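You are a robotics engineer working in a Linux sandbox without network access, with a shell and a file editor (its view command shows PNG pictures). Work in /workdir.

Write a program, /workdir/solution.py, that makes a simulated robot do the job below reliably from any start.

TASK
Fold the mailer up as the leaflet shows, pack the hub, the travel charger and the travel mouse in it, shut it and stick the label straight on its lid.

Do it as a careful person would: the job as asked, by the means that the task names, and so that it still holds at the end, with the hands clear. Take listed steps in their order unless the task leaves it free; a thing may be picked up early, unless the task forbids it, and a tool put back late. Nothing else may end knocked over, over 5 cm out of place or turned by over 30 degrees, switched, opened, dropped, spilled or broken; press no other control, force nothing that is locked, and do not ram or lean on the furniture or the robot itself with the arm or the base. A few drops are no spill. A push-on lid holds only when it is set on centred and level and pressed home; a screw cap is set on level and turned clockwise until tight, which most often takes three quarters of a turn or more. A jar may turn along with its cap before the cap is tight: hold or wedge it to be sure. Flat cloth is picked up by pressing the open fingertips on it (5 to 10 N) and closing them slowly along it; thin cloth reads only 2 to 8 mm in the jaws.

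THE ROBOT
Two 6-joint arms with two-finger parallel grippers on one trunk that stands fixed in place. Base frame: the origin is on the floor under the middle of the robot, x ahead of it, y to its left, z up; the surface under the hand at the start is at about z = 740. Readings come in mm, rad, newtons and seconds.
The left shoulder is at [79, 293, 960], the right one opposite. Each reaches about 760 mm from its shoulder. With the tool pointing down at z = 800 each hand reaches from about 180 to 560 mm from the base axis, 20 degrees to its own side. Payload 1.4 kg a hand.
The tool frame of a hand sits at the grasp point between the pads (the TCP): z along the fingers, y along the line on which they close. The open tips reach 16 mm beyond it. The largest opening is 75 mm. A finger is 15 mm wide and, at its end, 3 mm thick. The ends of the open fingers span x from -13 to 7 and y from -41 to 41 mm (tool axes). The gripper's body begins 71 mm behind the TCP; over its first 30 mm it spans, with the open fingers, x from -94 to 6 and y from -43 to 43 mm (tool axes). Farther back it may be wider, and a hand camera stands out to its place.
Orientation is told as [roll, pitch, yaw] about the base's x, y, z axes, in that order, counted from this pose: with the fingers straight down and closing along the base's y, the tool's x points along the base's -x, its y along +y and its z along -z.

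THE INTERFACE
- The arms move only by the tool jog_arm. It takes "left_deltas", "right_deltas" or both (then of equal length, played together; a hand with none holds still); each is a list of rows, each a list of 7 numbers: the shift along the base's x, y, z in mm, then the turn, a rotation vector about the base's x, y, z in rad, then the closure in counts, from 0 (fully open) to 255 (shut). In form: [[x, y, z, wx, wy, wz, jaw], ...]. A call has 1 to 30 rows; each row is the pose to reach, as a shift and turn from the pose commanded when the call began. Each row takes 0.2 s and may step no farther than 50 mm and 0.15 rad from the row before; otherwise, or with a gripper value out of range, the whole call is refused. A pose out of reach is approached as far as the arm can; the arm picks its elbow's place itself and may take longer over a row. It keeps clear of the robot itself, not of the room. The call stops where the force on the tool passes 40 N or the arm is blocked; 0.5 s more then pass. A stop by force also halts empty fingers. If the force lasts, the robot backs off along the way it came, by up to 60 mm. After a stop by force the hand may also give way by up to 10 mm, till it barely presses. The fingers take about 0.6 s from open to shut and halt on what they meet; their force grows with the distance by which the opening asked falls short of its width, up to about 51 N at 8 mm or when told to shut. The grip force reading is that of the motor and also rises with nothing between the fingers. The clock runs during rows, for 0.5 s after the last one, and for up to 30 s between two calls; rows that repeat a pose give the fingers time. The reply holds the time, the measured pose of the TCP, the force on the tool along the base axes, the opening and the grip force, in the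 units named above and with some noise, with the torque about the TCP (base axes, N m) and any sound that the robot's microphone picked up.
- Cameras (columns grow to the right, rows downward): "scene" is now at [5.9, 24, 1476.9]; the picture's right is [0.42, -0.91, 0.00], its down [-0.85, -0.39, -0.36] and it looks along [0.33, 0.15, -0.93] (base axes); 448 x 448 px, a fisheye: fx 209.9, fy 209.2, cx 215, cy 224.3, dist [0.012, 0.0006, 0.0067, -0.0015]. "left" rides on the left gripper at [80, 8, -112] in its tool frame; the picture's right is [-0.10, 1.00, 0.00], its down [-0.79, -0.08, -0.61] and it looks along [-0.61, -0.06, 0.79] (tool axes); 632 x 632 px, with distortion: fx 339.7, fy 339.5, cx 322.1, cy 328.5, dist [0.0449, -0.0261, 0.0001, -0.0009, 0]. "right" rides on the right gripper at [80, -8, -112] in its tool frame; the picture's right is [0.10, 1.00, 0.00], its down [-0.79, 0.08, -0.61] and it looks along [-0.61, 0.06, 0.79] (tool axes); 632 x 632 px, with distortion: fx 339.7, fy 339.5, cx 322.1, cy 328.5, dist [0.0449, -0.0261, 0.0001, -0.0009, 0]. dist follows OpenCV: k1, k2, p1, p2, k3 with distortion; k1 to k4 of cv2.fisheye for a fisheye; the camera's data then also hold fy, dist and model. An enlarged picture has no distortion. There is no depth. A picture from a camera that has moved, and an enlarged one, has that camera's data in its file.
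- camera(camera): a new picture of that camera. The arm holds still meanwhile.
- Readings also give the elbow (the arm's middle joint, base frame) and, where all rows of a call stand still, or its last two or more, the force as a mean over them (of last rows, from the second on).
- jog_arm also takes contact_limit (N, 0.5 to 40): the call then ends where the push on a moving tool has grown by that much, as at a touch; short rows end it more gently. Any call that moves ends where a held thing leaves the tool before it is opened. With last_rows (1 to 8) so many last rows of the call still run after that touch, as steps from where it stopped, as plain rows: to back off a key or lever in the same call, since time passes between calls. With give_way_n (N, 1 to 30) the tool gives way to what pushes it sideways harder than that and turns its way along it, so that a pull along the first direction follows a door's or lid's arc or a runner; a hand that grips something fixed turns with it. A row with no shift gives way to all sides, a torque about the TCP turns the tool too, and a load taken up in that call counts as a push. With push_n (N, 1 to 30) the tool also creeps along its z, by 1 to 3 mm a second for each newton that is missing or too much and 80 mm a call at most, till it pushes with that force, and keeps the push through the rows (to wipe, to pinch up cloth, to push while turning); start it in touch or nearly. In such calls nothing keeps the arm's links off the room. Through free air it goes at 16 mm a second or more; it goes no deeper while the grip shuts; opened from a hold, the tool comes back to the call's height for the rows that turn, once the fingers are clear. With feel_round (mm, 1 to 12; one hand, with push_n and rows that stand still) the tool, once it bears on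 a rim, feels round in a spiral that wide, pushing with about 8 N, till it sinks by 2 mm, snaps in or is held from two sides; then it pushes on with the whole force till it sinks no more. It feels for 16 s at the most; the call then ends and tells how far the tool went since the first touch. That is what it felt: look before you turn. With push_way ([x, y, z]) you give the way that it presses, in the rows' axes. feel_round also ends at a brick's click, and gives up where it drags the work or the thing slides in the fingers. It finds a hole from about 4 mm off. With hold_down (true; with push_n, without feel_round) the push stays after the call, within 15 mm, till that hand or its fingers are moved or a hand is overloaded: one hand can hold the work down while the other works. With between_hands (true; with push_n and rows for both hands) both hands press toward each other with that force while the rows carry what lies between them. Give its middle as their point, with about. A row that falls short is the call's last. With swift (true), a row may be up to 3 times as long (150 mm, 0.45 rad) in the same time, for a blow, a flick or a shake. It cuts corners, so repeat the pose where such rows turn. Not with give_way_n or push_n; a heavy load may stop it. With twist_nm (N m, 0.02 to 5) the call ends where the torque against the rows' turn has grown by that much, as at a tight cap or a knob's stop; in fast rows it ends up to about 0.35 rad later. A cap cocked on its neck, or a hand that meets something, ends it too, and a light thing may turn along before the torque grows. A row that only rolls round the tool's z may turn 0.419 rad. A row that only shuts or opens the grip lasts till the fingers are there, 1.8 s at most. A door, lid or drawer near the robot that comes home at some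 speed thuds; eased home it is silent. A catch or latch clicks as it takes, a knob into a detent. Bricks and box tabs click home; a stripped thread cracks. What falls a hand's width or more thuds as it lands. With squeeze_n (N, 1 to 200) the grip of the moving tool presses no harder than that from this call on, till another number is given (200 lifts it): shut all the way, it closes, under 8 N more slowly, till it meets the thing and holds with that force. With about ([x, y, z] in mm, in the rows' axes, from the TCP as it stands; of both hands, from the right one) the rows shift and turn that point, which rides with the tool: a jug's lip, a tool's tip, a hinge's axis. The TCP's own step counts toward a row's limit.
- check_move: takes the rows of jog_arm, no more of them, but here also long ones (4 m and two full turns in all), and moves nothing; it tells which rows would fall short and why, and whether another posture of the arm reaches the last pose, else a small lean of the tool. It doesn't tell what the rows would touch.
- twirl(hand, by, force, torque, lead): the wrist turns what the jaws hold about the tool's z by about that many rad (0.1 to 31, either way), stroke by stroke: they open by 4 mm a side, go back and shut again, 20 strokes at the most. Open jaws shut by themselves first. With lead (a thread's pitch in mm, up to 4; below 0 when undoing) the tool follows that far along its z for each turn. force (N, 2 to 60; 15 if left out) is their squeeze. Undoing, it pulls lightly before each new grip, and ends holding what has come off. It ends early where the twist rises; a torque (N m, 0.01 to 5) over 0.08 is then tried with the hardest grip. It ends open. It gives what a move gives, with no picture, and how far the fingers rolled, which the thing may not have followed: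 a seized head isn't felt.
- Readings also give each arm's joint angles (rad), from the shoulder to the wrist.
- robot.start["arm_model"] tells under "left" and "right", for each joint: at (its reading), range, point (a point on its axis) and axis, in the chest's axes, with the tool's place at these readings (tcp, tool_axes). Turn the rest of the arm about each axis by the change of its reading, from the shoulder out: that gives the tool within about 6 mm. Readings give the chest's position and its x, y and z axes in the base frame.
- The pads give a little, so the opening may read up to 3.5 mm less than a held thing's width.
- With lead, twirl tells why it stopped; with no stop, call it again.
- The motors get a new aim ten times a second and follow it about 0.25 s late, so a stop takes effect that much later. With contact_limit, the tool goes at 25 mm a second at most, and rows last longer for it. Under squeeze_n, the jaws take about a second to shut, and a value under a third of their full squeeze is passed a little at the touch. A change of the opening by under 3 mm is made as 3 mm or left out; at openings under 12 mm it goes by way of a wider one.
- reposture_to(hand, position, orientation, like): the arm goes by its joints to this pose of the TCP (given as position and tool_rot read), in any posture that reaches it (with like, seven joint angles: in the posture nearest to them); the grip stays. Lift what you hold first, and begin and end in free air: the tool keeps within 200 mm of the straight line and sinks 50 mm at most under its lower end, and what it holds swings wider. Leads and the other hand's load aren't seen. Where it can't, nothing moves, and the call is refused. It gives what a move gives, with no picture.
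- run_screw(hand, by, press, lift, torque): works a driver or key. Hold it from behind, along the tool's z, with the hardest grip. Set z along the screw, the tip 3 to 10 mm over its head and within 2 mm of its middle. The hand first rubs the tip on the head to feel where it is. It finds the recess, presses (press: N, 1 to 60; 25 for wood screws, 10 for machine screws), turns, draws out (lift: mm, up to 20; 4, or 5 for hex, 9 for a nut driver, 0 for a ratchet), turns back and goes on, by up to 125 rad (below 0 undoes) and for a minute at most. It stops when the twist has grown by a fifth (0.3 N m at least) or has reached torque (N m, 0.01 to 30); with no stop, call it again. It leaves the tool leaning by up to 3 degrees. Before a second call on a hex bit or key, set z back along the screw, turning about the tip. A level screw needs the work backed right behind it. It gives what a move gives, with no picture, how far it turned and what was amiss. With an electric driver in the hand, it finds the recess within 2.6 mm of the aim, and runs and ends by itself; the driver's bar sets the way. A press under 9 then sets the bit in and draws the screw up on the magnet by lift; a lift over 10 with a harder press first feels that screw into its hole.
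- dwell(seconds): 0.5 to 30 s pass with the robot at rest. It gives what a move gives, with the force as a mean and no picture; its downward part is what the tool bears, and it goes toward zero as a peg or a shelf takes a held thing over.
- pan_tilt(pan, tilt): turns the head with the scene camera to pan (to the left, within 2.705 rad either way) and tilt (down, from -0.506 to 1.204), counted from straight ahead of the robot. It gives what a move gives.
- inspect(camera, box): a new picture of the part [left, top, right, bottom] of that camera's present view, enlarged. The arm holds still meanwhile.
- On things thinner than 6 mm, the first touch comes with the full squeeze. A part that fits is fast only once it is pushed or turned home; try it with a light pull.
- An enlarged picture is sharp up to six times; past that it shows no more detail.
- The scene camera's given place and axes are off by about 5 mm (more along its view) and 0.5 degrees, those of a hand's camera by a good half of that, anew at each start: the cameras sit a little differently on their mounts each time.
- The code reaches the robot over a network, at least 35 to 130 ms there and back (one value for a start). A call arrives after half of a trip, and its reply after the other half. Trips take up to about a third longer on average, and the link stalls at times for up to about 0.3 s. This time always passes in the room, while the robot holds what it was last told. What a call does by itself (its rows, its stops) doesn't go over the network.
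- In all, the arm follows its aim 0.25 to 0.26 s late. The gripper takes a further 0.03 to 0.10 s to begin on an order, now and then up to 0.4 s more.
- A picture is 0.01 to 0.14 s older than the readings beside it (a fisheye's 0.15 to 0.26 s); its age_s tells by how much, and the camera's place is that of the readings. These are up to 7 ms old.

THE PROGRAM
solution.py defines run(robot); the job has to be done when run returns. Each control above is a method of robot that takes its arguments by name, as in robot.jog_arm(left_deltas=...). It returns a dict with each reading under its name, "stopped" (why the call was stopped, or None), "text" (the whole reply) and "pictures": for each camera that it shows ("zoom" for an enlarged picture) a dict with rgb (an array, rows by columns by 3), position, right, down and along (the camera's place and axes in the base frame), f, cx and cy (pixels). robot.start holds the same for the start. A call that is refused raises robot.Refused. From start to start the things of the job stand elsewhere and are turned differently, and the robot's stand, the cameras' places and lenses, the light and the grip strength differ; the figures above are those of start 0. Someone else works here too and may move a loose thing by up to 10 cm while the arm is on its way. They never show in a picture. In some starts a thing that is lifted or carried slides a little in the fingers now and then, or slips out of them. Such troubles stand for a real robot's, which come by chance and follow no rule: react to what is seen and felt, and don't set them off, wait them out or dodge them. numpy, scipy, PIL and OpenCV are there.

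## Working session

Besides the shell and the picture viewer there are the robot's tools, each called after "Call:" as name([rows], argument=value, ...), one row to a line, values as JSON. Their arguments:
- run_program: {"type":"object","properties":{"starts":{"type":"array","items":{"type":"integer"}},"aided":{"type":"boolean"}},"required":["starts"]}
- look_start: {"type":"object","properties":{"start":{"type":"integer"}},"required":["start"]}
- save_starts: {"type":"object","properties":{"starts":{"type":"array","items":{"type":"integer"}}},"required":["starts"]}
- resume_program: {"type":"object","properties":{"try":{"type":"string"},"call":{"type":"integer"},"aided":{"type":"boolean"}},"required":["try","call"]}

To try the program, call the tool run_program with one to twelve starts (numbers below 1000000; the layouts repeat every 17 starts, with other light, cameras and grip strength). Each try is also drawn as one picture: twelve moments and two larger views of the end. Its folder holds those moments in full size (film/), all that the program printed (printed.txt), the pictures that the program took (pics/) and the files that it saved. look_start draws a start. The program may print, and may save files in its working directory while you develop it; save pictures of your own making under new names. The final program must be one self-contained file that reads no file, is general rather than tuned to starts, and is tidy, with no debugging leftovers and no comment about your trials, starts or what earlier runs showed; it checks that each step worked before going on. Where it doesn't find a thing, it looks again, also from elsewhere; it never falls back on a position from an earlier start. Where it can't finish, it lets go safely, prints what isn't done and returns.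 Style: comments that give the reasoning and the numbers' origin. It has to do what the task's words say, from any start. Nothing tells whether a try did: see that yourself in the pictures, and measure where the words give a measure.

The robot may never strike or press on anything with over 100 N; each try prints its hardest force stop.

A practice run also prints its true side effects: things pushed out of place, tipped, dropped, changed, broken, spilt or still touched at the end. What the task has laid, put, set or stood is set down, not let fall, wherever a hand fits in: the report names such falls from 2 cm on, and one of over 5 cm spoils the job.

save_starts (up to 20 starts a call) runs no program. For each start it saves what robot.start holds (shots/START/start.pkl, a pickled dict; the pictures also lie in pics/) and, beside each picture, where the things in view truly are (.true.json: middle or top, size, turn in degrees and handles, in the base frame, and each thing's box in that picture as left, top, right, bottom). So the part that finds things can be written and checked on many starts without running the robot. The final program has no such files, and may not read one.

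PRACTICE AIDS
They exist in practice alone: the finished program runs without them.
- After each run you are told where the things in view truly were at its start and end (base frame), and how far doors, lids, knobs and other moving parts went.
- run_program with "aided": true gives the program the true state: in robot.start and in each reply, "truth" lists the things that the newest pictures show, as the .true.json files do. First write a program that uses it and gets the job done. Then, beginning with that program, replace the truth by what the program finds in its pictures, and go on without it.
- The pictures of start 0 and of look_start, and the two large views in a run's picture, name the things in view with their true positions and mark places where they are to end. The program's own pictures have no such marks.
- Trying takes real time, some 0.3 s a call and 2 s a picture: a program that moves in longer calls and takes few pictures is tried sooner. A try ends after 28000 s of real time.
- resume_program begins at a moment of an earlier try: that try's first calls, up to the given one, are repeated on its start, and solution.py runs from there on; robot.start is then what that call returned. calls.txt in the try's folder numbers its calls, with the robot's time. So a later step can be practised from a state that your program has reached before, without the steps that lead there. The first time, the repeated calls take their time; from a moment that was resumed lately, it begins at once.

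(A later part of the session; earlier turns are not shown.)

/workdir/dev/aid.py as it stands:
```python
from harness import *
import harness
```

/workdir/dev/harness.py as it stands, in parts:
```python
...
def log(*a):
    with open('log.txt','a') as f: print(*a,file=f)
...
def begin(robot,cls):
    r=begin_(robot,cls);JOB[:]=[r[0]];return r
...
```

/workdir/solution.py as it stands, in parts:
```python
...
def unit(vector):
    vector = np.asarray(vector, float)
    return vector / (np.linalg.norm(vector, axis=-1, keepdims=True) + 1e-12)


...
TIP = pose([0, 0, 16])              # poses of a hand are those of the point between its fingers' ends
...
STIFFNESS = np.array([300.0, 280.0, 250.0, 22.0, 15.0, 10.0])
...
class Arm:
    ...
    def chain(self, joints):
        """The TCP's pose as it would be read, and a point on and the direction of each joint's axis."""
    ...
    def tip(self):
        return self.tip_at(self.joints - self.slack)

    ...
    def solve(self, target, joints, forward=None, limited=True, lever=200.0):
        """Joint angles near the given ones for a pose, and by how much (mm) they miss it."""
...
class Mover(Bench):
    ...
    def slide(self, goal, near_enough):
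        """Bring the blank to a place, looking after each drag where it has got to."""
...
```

```bash
cd /workdir && cat dev/stub_steps.py && echo ------- && cat dev/stub_stop.py && echo ------- && cat dev/stub_drag.py && echo ------ && cat dev/harness.py
```

```text
import sys;sys.path.insert(0,'/workdir/dev')
from aid import *
class J(Job):
    n=0
    def play(s,plans,**k):
        if s.n==3 and all(p[0][1][2]<-5 for p in plans.values()) and len(plans)==2:
            L=max(map(len,plans.values()));h=''
            for i in range(0,L,2):
                h+=super().play({a:p[i:i+2] or p[-1:] for a,p in plans.items()},**k)
                log('     ',s.robot.n,*[f'{a.name[0]} {(a.tip[:3,3]-TABLE_Z*UP).round()} off {(a.tip-a.aim)[:2,3].round()} F{a.force.round()}' for a in s.arms.values()],[len(p) for p in plans.values()])
            return h
        return super().play(plans,**k)
    def drag(s,*a):
        s.n+=1
        if s.n>3: raise KeyError
        super().drag(*a)
@safe
def run(robot):
    j,_=begin(robot,J)
    j.slide(j.stations.opening,[6,12,3])
-------
import sys;sys.path.insert(0,'/workdir/dev')
from aid import *
class J(Job):
    watch=False
    def note(s,reply):
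        r=super().note(reply)
        if s.watch and 'passed its limit' in (reply.get('stopped') or ''):
            log(reply['text'][:900])
            log('  STOP',s.robot.n,*[f'{a.name[0]} {a.tip[:3,3]-TABLE_Z*UP} F{a.force.round()} plate {off_plate(a.reading,0):.0f} q {np.round(100*a.joints)}' for a in s.arms.values()])
            keep(s,s.look_from(s.arms[LEFT]),'l');keep(s,s.look_from(s.arms[RIGHT]),'r');keep(s,s.look(grid([150,600],[-350,350],TABLE_Z)),'h')
        return r
    def drag_way(s,arm,*a):
        w=super().drag_way(arm,*a);s.watch=True
        log('   way',arm.name,*[x[:2,3].round() for x in w],'edge',s.edge,'P',drag_pushes(w,a[1])[:,2].round());return w
@safe
def run(robot): go(robot,upto=2,cls=J)
-------
import sys;sys.path.insert(0,'/workdir/dev')
from aid import *
class J(Job):
    def catch_up(s,ends):
        f=lambda:log('     ',s.robot.n,*[f'{a.name[0]} {(a.tip[:2,3]).round()} lag {(e-a.tip[:3,3])[:2].round()} P{-a.push[2]:.0f} F{a.force.round()}' for a,e in ends.items()])
        f()
        try: super().catch_up(ends)
        finally: f()
    def raise_walls(s,side): pass
TRIES[0]=3
@safe
def run(robot): go(robot,upto=3,cls=J)
------
"""dev only: loads src/*.py, adds checkpoints + logging"""
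import glob,os,pickle,time,sys
for f in sorted(glob.glob('/workdir/src/*.py')): exec(compile(open(f).read(),f,'exec'))
np.set_printoptions(precision=1,suppress=True,linewidth=200)
SH={'front wall':'F','back wall':'B','lid':'lid','tuck flap':'tuck','left front ear':'LFe','right front ear':'RFe','left back ear':'LBe','right back ear':'RBe','left outer wall':'Lo','left wall top':'Lt','left inner wall':'Li','right outer wall':'Ro','right wall top':'Rt','right inner wall':'Ri','left lid wing':'Lw','right lid wing':'Rw'}
def log(*a):
    with open('log.txt','a') as f: print(*a,file=f)
class Counted:
    def __init__(s,r,n): s._r=r;s.n=n;s.Refused=r.Refused;s.start=r.start;s.truth=r.start.get('truth');s.t=r.start.get('t');s.calls=[]
    def __getattr__(s,k):
        def f(**kw):
            r=getattr(s._r,k)(**kw);s.n+=1;s.truth=r.get('truth',s.truth);s.t=r.get('t',s.t)
            for l in r['text'].split('\n'):
                if k=='check_move': continue
                if 'of reach' in l or 'so far' not in l and ('sound' in l or 'heard' in l or 'stop' in l or 'short' in l): log('   #',s.n,l)
            return r
        return f
def truth(job):
    o=[]
    for t in job.robot.truth or []:
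        n=t['name']
        if n=='mailer': o.insert(0,'box %d,%d,%d'%tuple(t['centre'])+f" h{wrap(t['yaw']+90):.0f}"+(f" TILT {t['tilt']}" if t['tilt'] else ''))
        elif 'now' in t and n[7:] in SH and abs(t['now'])>.9: o.append(f"{SH[n[7:]]}={t['now']:.0f}")
    if not any(x.startswith('B=') for x in o):
        for t in job.robot.truth or []:
            if t['name'].endswith('back ear') and job.place is not None:
                a=np.array(t['axis'])*(1 if 'left' in t['name'] else -1)@job.box[:3,:3];o.append(f'B~{np.degrees(np.arctan2(a[2],a[0])):.0f}');break
    if not any(x.startswith('F=') for x in o):
        for t in job.robot.truth or []:
            if t['name'].endswith('front ear') and job.place is not None:
                a=np.array(t['axis'])*(1 if 'left' in t['name'] else -1)@job.box[:3,:3];o.append(f'F~{np.degrees(np.arctan2(-a[2],a[0])):.0f}');break
    return ' '.join(o[:1]+sorted(o[1:]))
def state(job,tag,*arms):
    o=f'[{job.robot.n}] {tag}: '+truth(job)
    for a in arms:
        B=invert(job.box)
        o+=f' | {a.name[0]} off {(B@a.tip)[:3,3]-(B@a.aim)[:3,3]} F {a.force.round().astype(int)} g{a.gap}'
    log(o)
def snap(job,tag,w=230,c=(20,0,20),hands=()):
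    p=job.look(carry(job.box,np.array(c)+[[0,w,0],[0,-w,0]]));keep(job,p,tag);tr=list(job.robot.truth or [])
    for s in hands:
        keep(job,job.look_from(job.arms[s]),tag+'_'+job.arms[s].name[0]);tr+=[t for t in job.robot.truth or [] if t['name'] not in [x['name'] for x in tr]]
    job.robot.truth=tr
    state(job,tag);return p
def keep(job,p,tag):
    os.makedirs('snaps',exist_ok=True);n=f'snaps/{job.robot.n:04d}_{tag}'
    cv2.imwrite(n+'.png',p.rgb[...,::-1])
    pickle.dump(dict(data={k:v for k,v in p.data.items() if k!='rgb'},frame=p.frame,truth=job.robot.truth,place=job.place,folds=dict(getattr(job,'folds',{})),arms={s:dict(joints=a.joints,slack=a.slack,errors=a.errors,gap=a.gap,goal=a.goal) for s,a in job.arms.items()}),open(n+'.pkl','wb'))
def ck(job,tag):
    job.rest();r=job.robot;job.robot=None;C=job.__class__;job.__class__=Job
    os.makedirs('/workdir/ck',exist_ok=True)
    key='%s_%s_%s'%(job.reply['t'],job.reply['left_position'],job.reply['right_position'])
    pickle.dump((job,r.n),open(f'/workdir/ck/{os.path.basename(os.getcwd())}_{r.n}_t{job.reply["t"]}.pkl','wb'));job.robot=r;job.__class__=C
    log('CHECKPOINT',tag,os.path.basename(os.getcwd()),r.n)
JOB=[]
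def begin(robot,cls):
    r=begin_(robot,cls);JOB[:]=[r[0]];return r
def begin_(robot,cls):
    if robot.start.get('t',1)==0: return cls(Counted(robot,0)),True
    st=os.path.basename(os.getcwd()).split('_')[1]
    c=sorted(glob.glob(f'/workdir/ck/*_{st}_*.pkl'),key=lambda f:(abs(float(f.split('_t')[-1][:-4])-robot.start['t']),-os.path.getmtime(f)))
    job,n=pickle.load(open(c[0],'rb'));job.__class__=cls;job.robot=Counted(robot,n);log('RESUMED',c[0],robot.start['t']);job.note(robot.start)
    for a in job.arms.values(): a.give=.35;a.low[2]=STRETCHED
    job.__dict__.setdefault('filled_without',{});job.__dict__.setdefault('fallen',set())
    if type(getattr(job,'stations',None)) is tuple: job.stations=Stations(*job.stations)
    return job,False

def tipzoom(job,a,tag,pt=(0,0,0),w=50):
    p=Picture(job.robot.start['pictures'][a.name]) if a.name in job.robot.start.get('pictures',{}) else Picture(pickle.load(open('/workdir/shots/0/start.pkl','rb'))['pictures'][a.name])
    u,v=p.pixels(pt,a.camera_seat())
    keep(job,Picture(job.robot.inspect(camera=a.name,box=[int(u-w),int(v-w),int(u+w),int(v+w)])['pictures']['zoom'],a.tip@a.camera_seat()),tag)

def ang(job,name):
    for t in job.robot.truth or []:
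        if t['name']=='mailer '+name: return t['now']
    return float('nan')
def tplace(job):
    for t in job.robot.truth or []:
        if t['name']=='mailer': return np.array([*t['centre'][:2],wrap(t['yaw']+90)])+getattr(job,'off',np.array([4,-5.4,-.4]))

def safe(f):
    def run(robot):
        try: f(robot)
        except Exception as e:
            import traceback
            log('EXC',repr(e),[(os.path.basename(x.filename)[:3],x.lineno) for x in traceback.extract_tb(e.__traceback__)][1:])
            if JOB: snap(JOB[0],'exc',hands=SIDES);state(JOB[0],'exc',*JOB[0].arms.values());log([(invert(JOB[0].box)@a.tip)[:3,3] for a in JOB[0].arms.values()])
    return run

def zoomat(job,a,tag,pt,w=50):
    """zoom of a hand camera at a point of the mailer's frame"""
    p=Picture(pickle.load(open('/workdir/shots/1/start.pkl','rb'))['pictures'][a.name],a.tip@a.camera_seat())
    u,v=np.clip(p.pixels(carry(job.box,pt)),w,632-w)
    keep(job,Picture(job.robot.inspect(camera=a.name,box=[int(u-w),int(v-w),int(u+w),int(v+w)])['pictures']['zoom'],p.frame),tag)
def fine(job,side='left'):
    a=[ang(job,side+n) for n in(' outer wall',' wall top',' inner wall')];c=np.cumsum(a)
    log('   fine',a,'tab y %.1f z %.1f'%(FLOOR_Y+[57,7,58]@cos(c),1.4+[57,7,58]@sin(c)))
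def thing(job,name):
    for t in job.robot.truth or []:
        if t['name']==name: return np.array([*t['centre'][:2],t['yaw']])+getattr(job,'off',np.array([4,-5.4,-.4]))
def tlog(job,*names):
    log('   ',*[f"{t['name']} {t['centre']} yaw {t['yaw']} tilt {t['tilt']} z{t['foot_top_z']};" for t in job.robot.truth or [] if t['name'] in names])

SNAP=set();TRIES=[2]
def fmt(a):
    if isinstance(a,(float,np.floating)): return f'{a:.2f}'
    if isinstance(a,(tuple,list)): return '('+','.join(map(fmt,a))+')'
    return str(a)
def pn(n): return n if isinstance(n,str) else ('L' if n[1]>0 else 'R')+n[0]
def mine(job,t):
    """a true place in the program's frame"""
    M=getattr(job,'M',np.eye(4));p=carry(M,t['centre'])
    return np.r_[p[:2],t['yaw']+bearing(M[:3,0])+(t['name']!='hub')*90]
def align(job):
    m=[t for t in job.robot.truth or [] if t['name']=='mailer']
    if m: job.M=job.box@invert(on_table(*m[0]['centre'][:2],m[0]['yaw']+90))
def err(job,name,place):
    for t in job.robot.truth or []:
        if t['name']==name and place is not None:
            e=place-mine(job,t);e[2]=wrap(e[2],180);return f'err{e}'
    return 'err?'
def trace(job,tag,*args):
    if "play" in job.__dict__: return
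    arms=[a for a in args if isinstance(a,Arm)];pics=[a for a in args if isinstance(a,Picture)];rest=[a for a in args if not isinstance(a,(Arm,Picture))]
    for p in pics: keep(job,p,tag.replace(' ','_'))
    n=job.robot.n
    if tag=='gauged': return align(job)
    if tag=='seek': return log(f'[{n}] seek',args[0],fmt(args[1]),err(job,args[0],args[1][1]))
    if tag=='sight': return log(f'[{n}] sight',*map(fmt,rest),err(job,rest[0],None if rest[2] is None else job.things[rest[0]]+rest[2]))
    if tag=='survey': return log(f'[{n}] survey',job.place,err(job,'mailer',job.place),fmt(rest[1]),*[f'{pn(k)}:{job.folds[k]:.0f}' for k in rest[0]],'|',truth(job))
    if tag in('label','slip'):
        T={t['name']:t for t in job.robot.truth or []};e=''
        if 'label' in T and 'mailer' in T: m,l=T['mailer'],T['label'];e=f"true {about(UP,-m['yaw']-90)@(np.array(l['centre'])-m['centre'])} {wrap(l['yaw']-m['yaw'])}"
        return log(f'[{n}] label',*map(fmt,rest),e)
    if tag in('lag','dragged','note'): return log(f'[{n}]',tag,*map(fmt,rest))
    if tag in SNAP or tag=='trouble' or '*' in SNAP:
        tr=[]
        for nm,p in [('',job.look(carry(job.box,np.array([20,0,20])+[[0,260,0],[0,-260,0]])))]:
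            keep(job,p,tag.replace(' ','_'));tr=list(job.robot.truth or [])
        for a in arms:
            keep(job,job.look_from(a),tag.replace(' ','_')+'_'+a.name[0]);tr+=[t for t in job.robot.truth or [] if t['name'] not in [x['name'] for x in tr]]
        job.robot.truth=tr
    state(job,' '.join([tag]+list(map(fmt,rest))),*arms)
def go(robot,upto=99,snap=(),cls=None):
    SNAP.clear();SNAP.update(snap)
    j,fresh=begin(robot,cls or Job)
    for i,(n,f) in enumerate(j.steps()):
        if getattr(j,'stage',0)<=i<=upto:
            log(f'--- {i} {n} [{j.robot.n}] t={j.robot.t}');(j.insist(f,TRIES[0]) if i>0 else f());j.stage=i+1;ck(j,n)
    return j
def jump(robot,stage,upto=99,snap=(),cls=None):
    """go on from a moment that is no checkpoint (hands clear)"""
    SNAP.clear();SNAP.update(snap);j,_=begin(robot,cls or Job)
    for a in j.arms.values(): a.goal=a.joints.copy();a.opening=a.gap;j.anchor(a)
    for i,(n,f) in enumerate(j.steps()):
        if stage<=i<=upto:
            log(f'--- {i} {n} [{j.robot.n}] t={j.robot.t}');j.insist(f,TRIES[0]);j.stage=i+1;ck(j,n)
```

```bash
cd /workdir && cat src/a_base.py src/c_arm.py
```

```text
"""Fold a roll-end mailer, pack three things in it, shut it and label it.

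The order of work (see Job.steps):
1. The flat blank serves as a gauge: pictures of it give the errors of the cameras and of both arms.
2. The table is mapped. Each step is gone through in the mind, to choose a place for it where the
   arms have room, and goods that lie there are put aside.
3. The blank is dragged to the table's edge and opened, and walls, ears and double side walls are folded.
4. The goods are set into the tray, the lid's flaps are folded, and the lid is tucked in.
5. The label is peeled from its feeder, set straight in the air, laid on the lid and pressed on.
Each step is checked by picture, by the jaws' opening, by the arm's lag or by sound. One that has gone
wrong is begun again from how things then lie.

Lengths are mm and forces N. Angles are degrees, except joint angles and rotation vectors (rad).
"""
import copy
import re
from collections import namedtuple
from contextlib import suppress

import cv2
import numpy as np
from numpy.lib.stride_tricks import sliding_window_view
from scipy.ndimage import map_coordinates
from scipy.optimize import least_squares
from scipy.spatial.distance import cdist
from scipy.spatial.transform import Rotation

TABLE_Z = 740.0
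LEFT, RIGHT = 1, -1                 # a side is the sign of y on that side
SIDES = (LEFT, RIGHT)
UP = np.array([0.0, 0.0, 1.0])


class Stuck(Exception):
    """A step did not work."""


class Lost(Stuck):
    """A thing isn't in the hand that should have it; it is to be sought near a place."""

    def __init__(self, place):
        super().__init__("a thing isn't in the hand")
        self.place = np.array(place[:2])


# ---------------------------------------------------------------- geometry

def turn(vector):
    return cv2.Rodrigues(np.asarray(vector, float))[0]


def turn_vector(matrix):
    return Rotation.from_matrix(matrix).as_rotvec()


def about(axis, degrees):
    return turn(np.radians(degrees) * np.asarray(axis, float))


def pose(place, axes=np.eye(3)):
    out = np.eye(4)
    out[:3, :3], out[:3, 3] = axes, place
    return out


def invert(frame):
    return pose(-frame[:3, :3].T @ frame[:3, 3], frame[:3, :3].T)


def carry(frame, points):
    """Points given in a frame, in the frame that it is given in."""
    return np.asarray(points, float) @ frame[:3, :3].T + frame[:3, 3]


def nudge(six):
    """The pose for a shift and a rotation vector."""
    return pose(six[:3], turn(six[3:6]))


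def blend(a, b, share):
    swing = turn_vector(b[:3, :3] @ a[:3, :3].T)
    return pose(a[:3, 3] + share * (b[:3, 3] - a[:3, 3]), turn(share * swing) @ a[:3, :3])


def apart(a, b):
    """Distance (mm) and angle (rad) between two poses."""
    cosine = (np.sum(a[:3, :3] * b[:3, :3]) - 1) / 2
    return np.linalg.norm(a[:3, 3] - b[:3, 3]), np.arccos(np.clip(cosine, -1, 1))


def on_table(x, y, heading):
    return pose([x, y, TABLE_Z], about(UP, heading))


def unit(vector):
    vector = np.asarray(vector, float)
    return vector / (np.linalg.norm(vector, axis=-1, keepdims=True) + 1e-12)


def cos(degrees):
    return np.cos(np.radians(degrees))


def sin(degrees):
    return np.sin(np.radians(degrees))


def bearing(vector):
    return np.degrees(np.arctan2(vector[1], vector[0]))


def wrap(degrees, period=360):
    return (degrees + period / 2) % period - period / 2


def shift(place, goal):
    """From one place (x, y, heading) to another."""
    return np.array([goal[0] - place[0], goal[1] - place[1], wrap(goal[2] - place[2])])


def climb(score, ways):
    """The numbers near zero that score highest, sought along the ways in ever shorter steps."""
    x = np.zeros(ways.shape[1])
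    best = score(x)
    for step in (16, 8, 4, 2, 1, 0.5):
        before = None
        while before != best:
            before = best
            for way in np.r_[ways, -ways] * step:
                while (tried := score(x + way)) > best:
                    x, best = x + way, tried
    return x


# ---------------------------------------------------------------- pictures

class Picture:
    """A camera's picture with its lens, and the pose that the camera is believed to have had."""

    def __init__(self, data, frame=None):
        self.data, self.rgb = data, data["rgb"]
        axes = Rotation.from_matrix(np.c_[data["right"], data["down"], data["along"]])
        self.told = pose(data["position"], axes.as_matrix())
        self.frame = self.told if frame is None else frame

    def pixels(self, points, frame=None):
        data = self.data
        x, y, z = np.moveaxis(carry(invert(self.frame if frame is None else frame), points), -1, 0)
        k = data.get("dist")
        if data.get("model") == "fisheye":
            r = np.hypot(x, y) + 1e-9
            t = np.arctan2(r, z)
            scale = (t + k[0] * t ** 3 + k[1] * t ** 5 + k[2] * t ** 7 + k[3] * t ** 9) / r
            a, b = x * scale, y * scale
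        else:
            a, b = x / np.maximum(z, 1e-3), y / np.maximum(z, 1e-3)
            if k is not None:
                r2 = np.minimum(a * a + b * b, 2.2)     # the polynomial holds only up to the corners
                scale = 1 + k[0] * r2 + k[1] * r2 ** 2 + k[4] * r2 ** 3
                a, b = (a * scale + 2 * k[2] * a * b + k[3] * (r2 + 2 * a * a),
                        b * scale + k[2] * (r2 + 2 * b * b) + 2 * k[3] * a * b)
        # cx and cy count from a pixel's corner, array indices from its middle.
        return np.stack([data["cx"] - 0.5 + data["f"] * a,
                         data["cy"] - 0.5 + data.get("fy", data["f"]) * b], -1)

    def logs(self, blur=0.8):
        """Logarithms of red, green and blue: their differences don't depend on light or shade."""
        return np.log(cv2.GaussianBlur(self.rgb.astype(np.float32), (0, 0), blur) + 2)

    def sample(self, image, points):
        """The values of an image of this picture's size at points in the room; nan outside it."""
        at = self.pixels(points).astype(np.float32).reshape(-1, 2)
        rows = np.pad(at, ((0, 1024 - len(at) % 1024), (0, 0))).reshape(-1, 1024, 2)    # remap takes only grids
        values = cv2.remap(image, rows, None, cv2.INTER_LINEAR, borderValue=(np.nan,) * 4)
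        return values.reshape(rows.size // 2, -1)[:len(at)].reshape(np.shape(points)[:-1] + image.shape[2:])


# ---------------------------------------------------------------- the arms

JOINTS = [0, 1, 3, 4, 5, 6]         # the third of the seven readings is no joint
STRAIGHT_DOWN = np.diag([-1.0, 1.0, -1.0])
TIP = pose([0, 0, 16])              # poses of a hand are those of the point between its fingers' ends
WRIST = np.array([-44.0, 0.0, -256.0])      # from that point to the joint that tilts the hand
FULL_OPENING = 75.0
# Joint angles with the hand high up and outside the head camera's view of the table.
PARKED = np.array([-0.55, -0.05, 1.75, 1.40, 1.57, -0.5])
STRETCHED = 0.4                     # the elbow's least angle; at 0.24 the arm is straight, and only 2 mm longer
# N m for each rad that a joint lags behind its command, from pressing on the table.
STIFFNESS = np.array([300.0, 280.0, 250.0, 22.0, 15.0, 10.0])

# An arm's errors: the pose of its foot (6 numbers), the zero of each joint (6), the seat of its
# camera (6) and the sag of each joint (6, rad per N m). USUAL and SPREAD are what is expected.
FOOT, ZERO, SEAT, SAG = (slice(i, i + 6) for i in range(0, 24, 6))
USUAL = np.r_[np.zeros(18), 0, 0.001, 0.0003, 0.007, 0.007, 0]
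SPREAD = np.r_[15, 15, 10, 0.02, 0.02, 1e-6, 0.02, 0.02, 0.02, 0.06, 0.06, 0.06,
               3, 3, 4, 0.006, 0.006, 0.006, 1e-6, 0.0005, 0.0007, 0.002, 0.002, 1e-6]
PLAY = np.array([1.5, 0.5, 0.25, 0.3, 0.55, 0.4]) / 1000    # half the backlash of each gear
LINK_KG = np.array([1.47, 0.98, 0.47, 0.4, 0.6])            # rough; the sag is fitted against them


def hand(yaw=0.0, lean=0.0, toward=0.0):
    """Axes of a hand whose camera looks along yaw, leant so that its fingers point toward a bearing."""
    return about([sin(toward), -cos(toward), 0], lean) @ about(UP, yaw) @ STRAIGHT_DOWN


class Arm:
    """The model of one arm: where its fingertips truly are, and what to command to get them somewhere."""

    def __init__(self, start, side):
        self.side, self.name = side, "left" if side == LEFT else "right"
        model = start["arm_model"][self.name]
        chest = pose(start["chest position"], np.transpose(start["chest axes"]))
        self.zero = np.array(model["at"])[JOINTS]
        self.low, self.high = np.array(model["range"])[JOINTS].T + [[0.02], [-0.02]]
        self.low[2] = STRETCHED
        self.points = carry(chest, np.array(model["point"])[JOINTS])
        self.axes = unit(np.array(model["axis"])[JOINTS] @ chest[:3, :3].T)
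        self.tool = chest @ pose(model["tcp"], Rotation.from_matrix(np.transpose(model["tool_axes"])).as_matrix())
        self.errors = USUAL.copy()
        self.sightings = []
        self.finger_ends = []
        self.opening = FULL_OPENING
        self.read(start)
        self.mount = invert(self.reading) @ Picture(start["pictures"][self.name]).told
        self.goal = self.joints.copy()      # where the joints are meant to be ...
        self.push = np.zeros(3)             # ... the force meant for the fingertips there ...
        self.command = self.reading         # ... and the pose of the TCP that was asked for that
        self.trim = np.zeros(3)             # added to each command, for what the tool rests off it
        self.slack = np.zeros(6)            # how far each link trails its motor within the backlash
        self.give = 0.35                    # the rad by which a pose at a limit may be turned otherwise than asked

    def read(self, reply):
        turned = Rotation.from_euler("xyz", reply[self.name + "_tool_rot"]).as_matrix()
        self.reading = pose(reply[self.name + "_position"], turned @ STRAIGHT_DOWN)
        self.gap = reply[self.name + "_opening"]
        self.force = np.array(reply.get(self.name + "_mean force", reply[self.name + "_ft_force"]))
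        # The pose is read more finely than the joints are, so the joints are worked out from it.
        coarse = np.array(reply[self.name + "_joint angles"])[JOINTS]
        self.joints = self.solve(self.reading, coarse, lambda q: self.chain(q)[0], limited=False)[0]

    def chain(self, joints):
        """The TCP's pose as it would be read, and a point on and the direction of each joint's axis."""
        axes, place = np.eye(3), np.zeros(3)
        points, ways = np.empty((6, 3)), np.empty((6, 3))
        for i in range(6):
            points[i], ways[i] = axes @ self.points[i] + place, axes @ self.axes[i]
            axes = axes @ turn(self.axes[i] * (joints[i] - self.zero[i]))
            place = points[i] - axes @ self.points[i]
        return pose(place, axes) @ self.tool, points, ways

    def weight(self, joints):
        """The torque of the arm's own weight on each joint."""
        tool, points, ways = self.chain(joints)
        middles = np.r_[(points[1:4] + points[2:5]) / 2, points[5:], [carry(tool, [-44, 0, -90])]]
        mass = np.cumsum(LINK_KG[::-1])[::-1, None]
        lever = np.cumsum((middles * LINK_KG[:, None])[::-1], 0)[::-1] - mass * points[1:]
        return np.r_[0, 0.00981 * (lever[:, 0] * ways[1:, 1] - lever[:, 1] * ways[1:, 0])]

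    def tip_at(self, joints, errors=None):
        """Where the fingertips truly are when the joints read so."""
        errors = self.errors if errors is None else errors
        foot = pose(self.points[0]) @ nudge(errors[FOOT]) @ pose(-self.points[0])
        return foot @ self.chain(joints + errors[ZERO] + errors[SAG] * self.weight(joints))[0] @ TIP

    def camera_seat(self, errors=None):
        """The pose of the hand's camera, from the fingertips."""
        return invert(TIP) @ self.mount @ nudge((self.errors if errors is None else errors)[SEAT])

    @property
    def tip(self):
        return self.tip_at(self.joints - self.slack)

    @property
    def aim(self):
        return self.tip_at(self.goal)

    @property
    def laden(self):
        """Whether the jaws are shut on one of the goods, of which the thinnest measures 17 mm."""
        return self.opening == 0 and self.gap > 12

    def solve(self, target, joints, forward=None, limited=True, lever=200.0):
        """Joint angles near the given ones for a pose, and by how much (mm) they miss it."""
        forward = forward or self.tip_at
        for _ in range(40):
            now = forward(joints)
            # A turn is weighed by a lever: as a rule the way from the wrist to the fingers.
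            miss = np.r_[target[:3, 3] - now[:3, 3], lever * turn_vector(target[:3, :3] @ now[:3, :3].T)]
            if miss @ miss < 0.002:
                break
            tool, points, ways = self.chain(joints)
            slopes = np.c_[np.cross(ways, tool[:3, 3] - points), lever * ways]
            for _ in range(3):          # a joint that would pass its limit is left out
                step = np.linalg.solve(slopes @ slopes.T + 25 * np.eye(6), slopes @ miss)
                held = limited & np.where(step < 0, joints <= self.low, joints >= self.high) & (step != 0)
                if not held.any():
                    break
                slopes[held] = 0
            if abs(step).max() < 2e-5:
                break
            joints = joints + step * min(1, 0.4 / abs(step).max())
            if limited:
                joints = np.clip(joints, self.low, self.high)
        return joints, np.linalg.norm(miss)

    def reach(self, target, joints):
        """The same for a move: where the pose lies a little past a joint's limit, at least its place is kept."""
        joints, miss = self.solve(target, joints)
        if miss > 1 and self.give:
            near = self.solve(target, joints, lever=15.0)[0]
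            far, wide = apart(target, self.tip_at(near))
            if wide < self.give:
                return near, far
        return joints, miss

    def posture(self, target):
        """Joint angles for a pose with the elbow up and the wrist unflipped, or None if out of reach."""
        way = target[:2, 3] - self.points[0, :2]
        seed = np.array([-self.side * np.arctan2(way[1], way[0]), 0.6, 1.6, 0.8, 1.57, 0.0])
        joints, miss = self.reach(target, seed)
        return joints if miss < 1 else None

    def leeway(self, joints):
        """How far the joint nearest to a limit is from it. The last of the elbow's stretch gives little reach."""
        return np.minimum((joints - self.low) * [1, 1, 0.2, 1, 1, 1], self.high - joints).min()

    def asked(self, joints, push):
        """The pose to command so that the soft joints press with that force where they are stopped."""
        tool, points, ways = self.chain(joints)
        torques = np.cross(ways, (tool @ TIP)[:3, 3] - points) @ push / 1000
        return pose(self.trim) @ self.chain(np.clip(joints + torques / STIFFNESS, self.low, self.high))[0]

    def row(self, to, opening):
        """The row of jog_arm for a pose of the TCP and an opening."""
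        swing = turn_vector(to[:3, :3] @ self.command[:3, :3].T)
        return np.r_[(to - self.command)[:3, 3], swing, np.clip(255 * (1 - opening / FULL_OPENING), 0, 255)].tolist()

    # A plan is a list of steps (joints, push, opening), one for each 0.2 s.

    def along(self, poses, speed=100.0, push=(0, 0, 0), opening=None):
        """Plan straight lines through the poses at a speed (mm/s); push and opening may be one for each."""
        pushes = np.broadcast_to(np.asarray(push, float), (len(poses), 3))
        openings = np.broadcast_to(self.opening if opening is None else opening, len(poses))
        plan, joints, last = [], self.goal, (self.aim, self.push, self.opening)
        for now in zip(poses, pushes, openings):
            far, wide = apart(last[0], now[0])
            # A push grows by 3 N a step at most, so that it doesn't come as a blow.
            count = int(np.ceil(max(max(far, 200 * wide) / (0.2 * speed), np.linalg.norm(now[1] - last[1]) / 3, 1)))
            for share in np.arange(1, count + 1) / count:
                joints, miss = self.reach(blend(last[0], now[0], share), joints)
                if miss > 6:
                    raise Stuck(f"the {self.name} hand can't reach {np.round(now[0][:3, 3])}")
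                plan.append((joints, last[1] + share * (now[1] - last[1]), last[2] + share * (now[2] - last[2])))
            last = now
        return plan

    def swing(self, joints, opening=None):
        """Plan a move through free air by the joints."""
        if joints is None:
            raise Stuck(f"a place is out of the {self.name} hand's reach")
        count = int(np.ceil(abs(joints - self.goal).max() / 0.12)) + 1
        opening = self.opening if opening is None else opening
        return [(self.goal + (joints - self.goal) * i / count, np.zeros(3), opening) for i in range(1, count + 1)]


def shorten(steps):
    """Divide steps {arm: (pose, opening)} so that none is longer than a row may be: 50 mm and 0.15 rad."""
    out, last = [], {arm: arm.command for arm in steps[0]}
    for step in steps:
        parts = int(max(max(np.divide(apart(last[arm], step[arm][0]), (48, 0.145))) for arm in step)) + 1
        out += [{arm: (blend(last[arm], to, (k + 1) / parts), opening) for arm, (to, opening) in step.items()}
                for k in range(parts)]
        last = {arm: step[arm][0] for arm in step}
    return out


def harmless(stopped, heard):
    """Whether a move may go on, given why its last call was stopped and the text of all its calls."""
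    if not stopped:
        # A push is asked for as a pose beyond the work, so it may fall a little short without harm.
        misses = [float(miss) for miss in re.findall(r"short by ([\d.]+) mm", heard)]
        return len(misses) < 20 and max(misses, default=0) < 25
    if "left the tool" in stopped:      # card that gives way between the jaws is taken for a dropped thing
        return heard.count("left the tool") < 9
    # Card that lands on its edge makes the force peak for a moment. What is truly in the way stops the hand again.
    return "passed its limit" in stopped and heard.count("passed its limit") < 2


class Rig:
    """The robot, with the errors of its arms and cameras taken out."""

    def __init__(self, robot):
        self.robot = robot
        self.arms = {side: Arm(robot.start, side) for side in SIDES}
        self.reply = robot.start
        self.head = None                # the head camera's whole picture; the head then stays put

    def note(self, reply):
        self.reply = reply
        for arm in self.arms.values():
            arm.read(reply)
        return reply

    def anchor(self, arm):
        """Command the pose that the arm is in, as rows count from the command. Returns what was heard meanwhile."""
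        turned = Rotation.from_matrix(arm.reading[:3, :3] @ STRAIGHT_DOWN).as_euler("xyz")
        arm.command = arm.reading
        try:
            return self.note(self.robot.reposture_to(hand=arm.name, position=arm.command[:3, 3].tolist(),
                                                     orientation=turned.tolist(),
                                                     like=self.reply[arm.name + "_joint angles"]))["text"]
        except self.robot.Refused:
            return ""                   # the reading is within a millimetre or two of the command

    def play(self, plans, **options):
        """Run the plans {arm: plan} together. Returns what was heard meanwhile."""
        plans = {arm: plans.get(arm, [(arm.goal, arm.push, arm.opening)]) for arm in self.arms.values()}
        steps = [{} for _ in range(max(len(plan) for plan in plans.values()))]
        carrying = [arm for arm, plan in plans.items() if arm.laden and plan[-1][2] == 0]
        for arm, plan in plans.items():
            for i, step in enumerate(steps):
                joints, arm.push, arm.opening = plan[min(i, len(plan) - 1)]
                arm.slack, arm.goal = np.clip(arm.slack + joints - arm.goal, -PLAY, PLAY), joints
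                step[arm] = arm.asked(joints, arm.push), arm.opening
        heard = ""
        while steps:
            steps = shorten(steps)
            reply = self.note(self.robot.jog_arm(
                **{arm.name + "_deltas": [arm.row(*step[arm]) for step in steps[:30]] for arm in plans}, **options))
            heard, stopped = heard + reply["text"], reply["stopped"]
            # A call ends with the row in which it is stopped or falls short.
            row = re.search(r"(?:stopped in|as the arm can:) row (\d+)", reply["text"])
            done = int(row[1]) if row else len(steps[:30])
            for arm in plans:
                arm.command = steps[done - 1][arm][0]
                if stopped or arm.name + " hand out of reach" in reply["text"]:
                    heard += self.anchor(arm)
            emptied = [arm for arm in carrying if "left the tool" in heard and not arm.laden]
            if emptied or not harmless(stopped, heard):
                for arm in plans:
                    arm.goal, arm.push = arm.joints.copy(), np.zeros(3)
                if emptied:
                    raise Lost(emptied[0].tip[:3, 3])
                raise Stuck(f"a move ended early ({(stopped or 'out of reach').split(' (the')[0]})")
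            steps = steps[done - bool(stopped):]
        return heard

    def move(self, arm, poses, speed=100.0, push=(0, 0, 0), opening=None, **options):
        return self.play({arm: arm.along(poses, speed, push, opening)}, **options)

    def settle(self, *arms):
        """In free air, take out what the hands have come to rest off their aims."""
        for _ in range(2):
            off = {arm: arm.aim[:3, 3] - arm.tip[:3, 3] for arm in arms}
            arms = [arm for arm in arms if np.linalg.norm(off[arm]) > 1.2]
            for arm in arms:
                arm.trim = np.clip(arm.trim + 0.8 * off[arm], -12, 12)
            if arms:
                self.play({arm: arm.along([arm.aim]) * 2 for arm in arms})

    def rest(self, seconds=0.5):
        self.note(self.robot.dwell(seconds=seconds))

    def aim_head(self, pan=0.0, tilt=1.1):
        self.note(self.robot.pan_tilt(pan=pan, tilt=tilt))
        self.rest()
        self.head = Picture(self.robot.camera(camera="scene")["pictures"]["scene"])

    def look(self, points):
        """An enlarged picture from the head that takes in the points."""
        at = self.head.pixels(points).reshape(-1, 2)
        size = self.head.rgb.shape[0]
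        half = min(max(np.ptp(at, axis=0).max() / 2 + 2, 20), size / 2)
        middle = np.clip((at.min(0) + at.max(0)) / 2, half, size - half)
        box = [int(v) for v in np.r_[middle - half, middle + half].round()]
        return Picture(self.robot.inspect(camera="scene", box=box)["pictures"]["zoom"], self.head.frame)

    def look_from(self, arm):
        data = self.robot.camera(camera=arm.name)["pictures"][arm.name]
        return Picture(data, arm.tip @ arm.camera_seat())
```

```bash
cd /workdir && cat runs/136_start197/log.txt | cut -c1-260; echo; cat runs/135_start197/log.txt | cut -c1-300 | tail -50; cat dev/aid.py dev/ed.py dev/build.py
```

```text
RESUMED /workdir/ck/135_start197_175_t214.4.pkl 214.4
[193] dragged [ 424.7 -127.1   99.6] [337.5 -10.    0. ]
[208] dragged [ 392.7 -104.7   73. ] [337.5 -10.    0. ]
      216 l [403. 147.  -0.] off [-21.  -3.] F[-3. -4. 17.] r [ 489. -223.   -2.] off [23.  3.] F[ 5.  2. 15.] [12, 13]
      217 l [414. 151.  -0.] off [-33.   0.] F[-7. -2. 16.] r [ 474. -222.   -2.] off [39.  2.] F[ 9.  0. 17.] [12, 13]
      218 l [427. 155.  -0.] off [-41.   4.] F[-8. -0. 17.] r [ 450. -221.   -2.] off [37.  1.] F[ 9. -1. 16.] [12, 13]
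      219 l [443. 155.  -1.] off [-55.  12.] F[-12.   1.  22.] r [ 428. -221.   -1.] off [36. -2.] F[ 6.  1. 16.] [12, 13]
      220 l [458. 154.  -1.] off [-68.  24.] F[-11.   1.  33.] r [ 406. -217.   -1.] off [36. -3.] F[ 7. -1. 16.] [12, 13]
   # 221 stopped in row 2 (left hand): the force on the tool passed its limit at 43 N (the readings are from after the stop); the commanded pose is now the measured one
   # 224 stopped in row 3 (left hand): the force on the tool passed its limit at 42 N (the readings are from after the stop); the commanded pose is now the measured one
[230] dragged [368.5 -79.8  45.4] [337.5 -10.    0. ]
EXC KeyError() [('sol', 20), ('e_m', 315), ('sol', 15)]
[233] exc: box 367,-78,742 h46 F~-0
[233] exc: box 367,-78,742 h46 F~-0 | l off [ 1.8  0.7 -1.2] F [2 1 1] g75.1 | r off [ 1.1 -3.6 -2.6] F [ 0  1 -1] g75.1
[array([285.8, 447.1, 251.3]), array([-341.9, -162.9,  249.7])]

[172] seek hub (0.54,[586.  280.1  37.5]) err[-2.6 -2.   0. ]
CHECKPOINT making room 135_start197 175
--- 2 opening the blank [175] t=214.4
   way left [367.  91.] [388. 104.] [410. 114.] [433. 121.] [456. 124.] [478. 124.] edge 299.0 P [-11. -11. -11. -10.  -9.  -8.]
   way right [ 484. -235.] [ 464. -233.] [ 444. -229.] [ 423. -224.] [ 403. -217.] [ 384. -210.] edge 299.0 P [-11.  -9.  -8.  -8.  -8.  -8.]
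[192] dragged [ 426.1 -127.3   98.4] [337.5 -10.    0. ]
   way left [327. 103.] [354. 121.] [382. 135.] [410. 144.] [439. 148.] [466. 147.] edge 299.0 P [-11. -11. -12. -13. -11.  -9.]
   way right [ 567. -190.] [ 547. -202.] [ 525. -212.] [ 501. -221.] [ 476. -227.] [ 448. -231.] edge 299.0 P [-13. -13. -13. -12. -10.  -8.]
[207] dragged [ 396.3 -101.    64.6] [337.5 -10.    0. ]
   way left [444. 145.] [468. 146.] [491. 143.] [512. 137.] [531. 127.] [547. 113.] edge 299.0 P [-11.  -9.  -8.  -8.  -8.  -8.]
   way right [ 560. -205.] [ 535. -215.] [ 508. -223.] [ 480. -228.] [ 449. -231.] [ 417. -232.] edge 299.0 P [-13. -13. -13. -10.  -8.  -8.]
   # 216 stopped in row 1 (left hand): the force on the tool passed its limit at 41 N (the readings are from after the stop); the commanded pose is now the measured one
t: 273.6
left_position: [482.0, 139.6, 759.6]
left_tool_rot: [0.14, -0.161, -0.824]
left_ft_force: [1.4, -2.0, 10.3]
left_moment: [0.04, 0.07, -0.08]
left_opening: 0.0
left_grasp_force: 0.2
left_joint angles: [0.426, 0.883, 0.0, 1.45, 0.606, 1.639, -0.394]
left_elbow: [264.1, 207.0, 1128.0]
right_position: [465.1, -224.3, 757.4]
right_tool_rot: [-0.108, -0.148, 0.783]
right_ft_force: [-1.9, -1.0, 5.4]
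right_moment: [-0.02, -0.01, 0.0]
right_opening: 0.0
right_grasp_force: 35.8
right_joint angles: [0.246, 0.764, 0.0, 1.686, 0.51, 1.588, -0.531]
right_elbow: [256.8, -251.0, 1150.9]
left joints allow a turn about the tool's z of: [1.571, -2.443]
right joints allow a turn about the tool's z of: [2.618, -1.571]
chest position: [-0.1, -0.2, 959.9]
chest axes: [[1.0, -0.0001, 0.0003], [0.0001, 1.0, 0.0], [-0.0003, 0.0, 1.0]]
head pan, tilt: [0.0, 1.098]
stops so far: 1, the hardest at 41 N
stop
  STOP 216 l [489.9 141.5   1.6] F[ 1. -2. 10.] plate 212 q [ 43.  88. 145.  61. 164. -39.] r [ 466.  -228.3    1.5] F[-2. -1.  5.] plate 197 q [ 25.  76. 169.  51. 159. -53.]
[231] dragged [371.8 -65.9  30.5] [337.5 -10.    0. ]
   way left [466. 122.] [481. 121.] [494. 118.] [505. 113.] [514. 106.] [521.  98.] edge 299.0 P [-8. -8. -8. -8. -8. -8.]
   way right [ 501. -211.] [ 475. -212.] [ 447. -210.] [ 418. -207.] [ 388. -201.] [ 358. -193.] edge 299.0 P [-13. -11.  -8.  -8.  -8.  -8.]
[245] dragged [345.  -26.5   3.6] [337.5 -10.    0. ]
   way left [363. 158.] [364. 162.] [365. 166.] [366. 169.] [367. 173.] [368. 177.] edge 299.0 P [-8. -8. -8. -8. -8. -8.]
   way right [ 389. -211.] [ 384. -207.] [ 379. -204.] [ 375. -200.] [ 370. -197.] [ 365. -193.] edge 299.0 P [-10. -10. -10. -10. -10. -10.]
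[257] dragged [337.8 -11.9   0.4] [337.5 -10.    0. ]
[263] tipped: box 333,-11,753 h1 TILT 19 B~19 F~-19 | l off [ 0.9  2.7 -1.5] F [ 1 -1  1] g0.0
[264] under: box 333,-10,752 h1 TILT 18 B=-2 F~-18 lid=-1 | r off [-2.  -0.6 -0.8] F [-5 -1  2] g75.1
[270] prised: box 335,-10,741 h2 B=39 F~-1 lid=11 | r off [ 1.4 -4.4 -7.4] F [ 0 -1 -2] g75.1
[271] survey [337.8 -12.9   0.4] err[ 0.8 -2.3 -1.1] 0.99 back:28 | box 335,-10,741 h2 B=39 F~-1 lid=11
[277] survey [336.  -11.5   1.2] err[-4.  -0.8 -0.3] 0.99 floor:22 back:22 | box 338,-10,758 h2 TILT 17 B~-1 F~16
CHECKPOINT opening the blank 135_start197 278
from harness import *
import harness
def sub(p,a,b,n=1):
    p='/workdir/src/'+p+'.py' if '/' not in p else p
    s=open(p).read();assert a in s,(p,a);open(p,'w').write(s.replace(a,b) if n==0 else s.replace(a,b,n))
def redef(p,name,new):
    """replace a whole def (method or function)"""
    import re
    p='/workdir/src/'+p+'.py';s=open(p).read();m=re.search(r'^( *)def '+name+r'\(.*\n(?:(?:\1 +.*)?\n)*',s,re.M);assert m,name
    body=m[0].rstrip('\n');open(p,'w').write(s[:m.start()]+new.strip('\n')+(m[0][len(body):] if new.strip() else '')+s[m.end():])
"""src/*.py -> one self-contained file (argv[1], default solution.py)"""
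import glob,re,sys,ast
parts=[open(f).read().strip('\n') for f in sorted(glob.glob('/workdir/src/*.py'))]
s='\n\n\n'.join(parts)+'\n'
s=re.sub(r'^ *trace\(.*\n','',s,flags=re.M)
assert 'trace' not in s and 'truth' not in s
tree=ast.parse(s)
out=sys.argv[1] if len(sys.argv)>1 else '/workdir/solution.py'
open(out,'w').write(s)
long=[i+1 for i,l in enumerate(s.split('\n')) if len(l)>120]
names=[n.name for n in ast.walk(tree) if isinstance(n,(ast.FunctionDef,ast.ClassDef))]+[t.id for n in tree.body if isinstance(n,ast.Assign) for t in ast.walk(n) if isinstance(t,ast.Name) and isinstance(t.ctx,ast.Store)]+[a.asname or a.name for n in tree.body if isinstance(n,(ast.Import,ast.ImportFrom)) for a in n.names]
unused=[n for n in set(names) if len(re.findall(r'\b'+n+r'\b',s))<2]
for f in ast.walk(tree):
    if isinstance(f,ast.FunctionDef):
        st={n.id for n in ast.walk(f) if isinstance(n,ast.Name) and isinstance(n.ctx,ast.Store)}|{a.arg for a in f.args.args};ld={n.id for n in ast.walk(f) if isinstance(n,ast.Name) and isinstance(n.ctx,ast.Load)}
        unused+=[f.name+'.'+n for n in st-ld-{'_','self'}]
print(out,s.count('\n'),'lines;',len(long),'long;','unused:',unused)
```

```bash
cd /workdir && cat > dev/stub_steps.py <<'EOF'
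import sys;sys.path.insert(0,'/workdir/dev')
from aid import *
def comp(a,q):
    tool,points,ways=a.chain(q);J=np.cross(ways,(tool@TIP)[:3,3]-points)
    return J.T@(J/STIFFNESS[:,None])/1000
class J(Job):
    n=0
    def play(s,plans,**k):
        if s.n>=1 and all(p[0][1][2]<-5 for p in plans.values()) and len(plans)==2:
            L=max(map(len,plans.values()));h=''
            for i in range(0,L,2):
                h+=super().play({a:p[i:i+2] or p[-1:] for a,p in plans.items()},**k)
                o=[]
                for a in s.arms.values():
                    qc=a.solve(a.command,a.joints,lambda q:a.chain(q)[0],limited=False)[0]
                    C=comp(a,a.goal);u=unit(a.push*[1,1,0])
                    o.append(f'{a.name[0]} {(a.tip[:2,3]).round()} off {(a.tip-a.aim)[:2,3].round()} P{-a.push[2]:.0f} F{a.force.round()} r{C[2]@u/C[2,2]:.2f} dq{np.round(1000*(qc-a.joints)).astype(int)}')
                log('  ',s.robot.n,*o)
            return h
        return super().play(plans,**k)
    def drag(s,*a):
        s.n+=1
        if s.n>3: raise KeyError
        super().drag(*a)
@safe
def run(robot):
    j,_=begin(robot,J)
    j.slide(j.stations.opening,[6,12,3])
EOF
cp dev/stub_steps.py solution.py
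```

```text
(no output)
```

Call:
resume_program(try="135_start197", call=175, aided=true)

```text
start 197: the program ran to its end; ended at 298 s after 73 calls; force stops 0; side effects: none; picture: runs/137_start197/film.png
truly, at the start (base frame, mm): mailer middle [463.0, -139.0, 741.0], turned 34.0 degrees; hub middle [600.0, 290.0, 748.0], turned -77.0 degrees; mailer inside top [461.0, -135.0, 743.0], turned 34.0 degrees; travel charger middle [447.0, -354.0, 751.0], turned 97.0 degrees; travel mouse middle [408.0, 263.0, 752.0], turned 101.0 degrees; label middle [676.0, -366.0, 815.0], turned -73.0 degrees; mailer tuck flap middle [324.0, 67.0, 741.0], turned to -0.0 degrees (shut 90.0, open 0.0); mailer lid middle [369.0, 1.0, 741.0], turned to -0.0 degrees (shut 90.0, open 0.0); mailer left back ear middle [313.0, -139.0, 741.0], turned to 0.0 degrees (shut 90.0, open 0.0); mailer left wall top middle [327.0, -230.0, 741.0], turned to -0.0 degrees (shut 90.0, open 0.0); mailer left outer wall middle [354.0, -213.0, 741.0], turned to -0.0 degrees (shut 90.0, open 0.0); mailer left inner wall middle [301.0, -248.0, 741.0], turned to 0.0 degrees (shut 90.0, open 0.0); mailer right lid wing middle [462.0, 65.0, 741.0], turned to 0.0 degrees (shut 90.0, open 0.0); mailer left lid wing middle [275.0, -61.0, 741.0], turned to 0.0 degrees (shut 90.0, open 0.0); mailer back wall middle [416.0, -68.0, 741.0], turned to -0.0 degrees (shut 90.0, open 0.0); mailer left front ear middle [406.0, -278.0, 741.0], turned to -0.0 degrees (shut 90.0, open 0.0)
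truly, at the end (base frame, mm): mailer middle [364.0, -65.0, 742.0], turned -57.0 degrees; hub middle [584.0, 285.0, 748.0], turned 38.0 degrees; mailer inside top [367.0, -63.0, 743.0], turned -57.0 degrees; travel charger middle [447.0, -354.0, 751.0], turned 97.0 degrees; travel mouse middle [529.0, 391.0, 752.0], turned 141.0 degrees; label middle [676.0, -366.0, 815.0], turned -73.0 degrees; orange clip caddy middle [390.0, 350.0, 759.0], turned -84.0 degrees; mailer right front ear middle [361.0, -215.0, 742.0], turned to 0.0 degrees (shut 90.0, open 0.0); mailer right inner wall middle [470.0, -229.0, 742.0], turned to -0.0 degrees (shut 90.0, open 0.0); mailer right wall top middle [453.0, -203.0, 742.0], turned to -0.0 degrees (shut 90.0, open 0.0); mailer right outer wall middle [435.0, -176.0, 742.0], turned to 0.0 degrees (shut 90.0, open 0.0); mailer front wall middle [293.0, -111.0, 742.0], turned to -0.0 degrees (shut 90.0, open 0.0); mailer left inner wall middle [258.0, 99.0, 742.0], turned to -0.0 degrees (shut 90.0, open 0.0)
truly, parts that move: mailer tuck flap turns from 90 (shut) to 0 (open) degrees: -0 at the start, -0 to -0 on the way, 0 at the end; mailer lid turns from 90 (shut) to 0 (open) degrees: -0 at the start, -0 to -0 on the way, -0 at the end; mailer left back ear turns from 90 (shut) to 0 (open) degrees: 0 at the start, 0 to 0 on the way, 0 at the end; mailer left wall top turns from 90 (shut) to 0 (open) degrees: -0 at the start, -0 to -0 on the way, -0 at the end; mailer left outer wall turns from 90 (shut) to 0 (open) degrees: -0 at the start, -0 to -0 on the way, 0 at the end; mailer left inner wall turns from 90 (shut) to 0 (open) degrees: 0 at the start, 0 to 0 on the way, -0 at the end; mailer right lid wing turns from 90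 (shut) to 0 (open) degrees: 0 at the start, 0 to 0 on the way, 0 at the end; mailer left lid wing turns from 90 (shut) to 0 (open) degrees: 0 at the start, 0 to 0.1 on the way, 0.1 at the end
```

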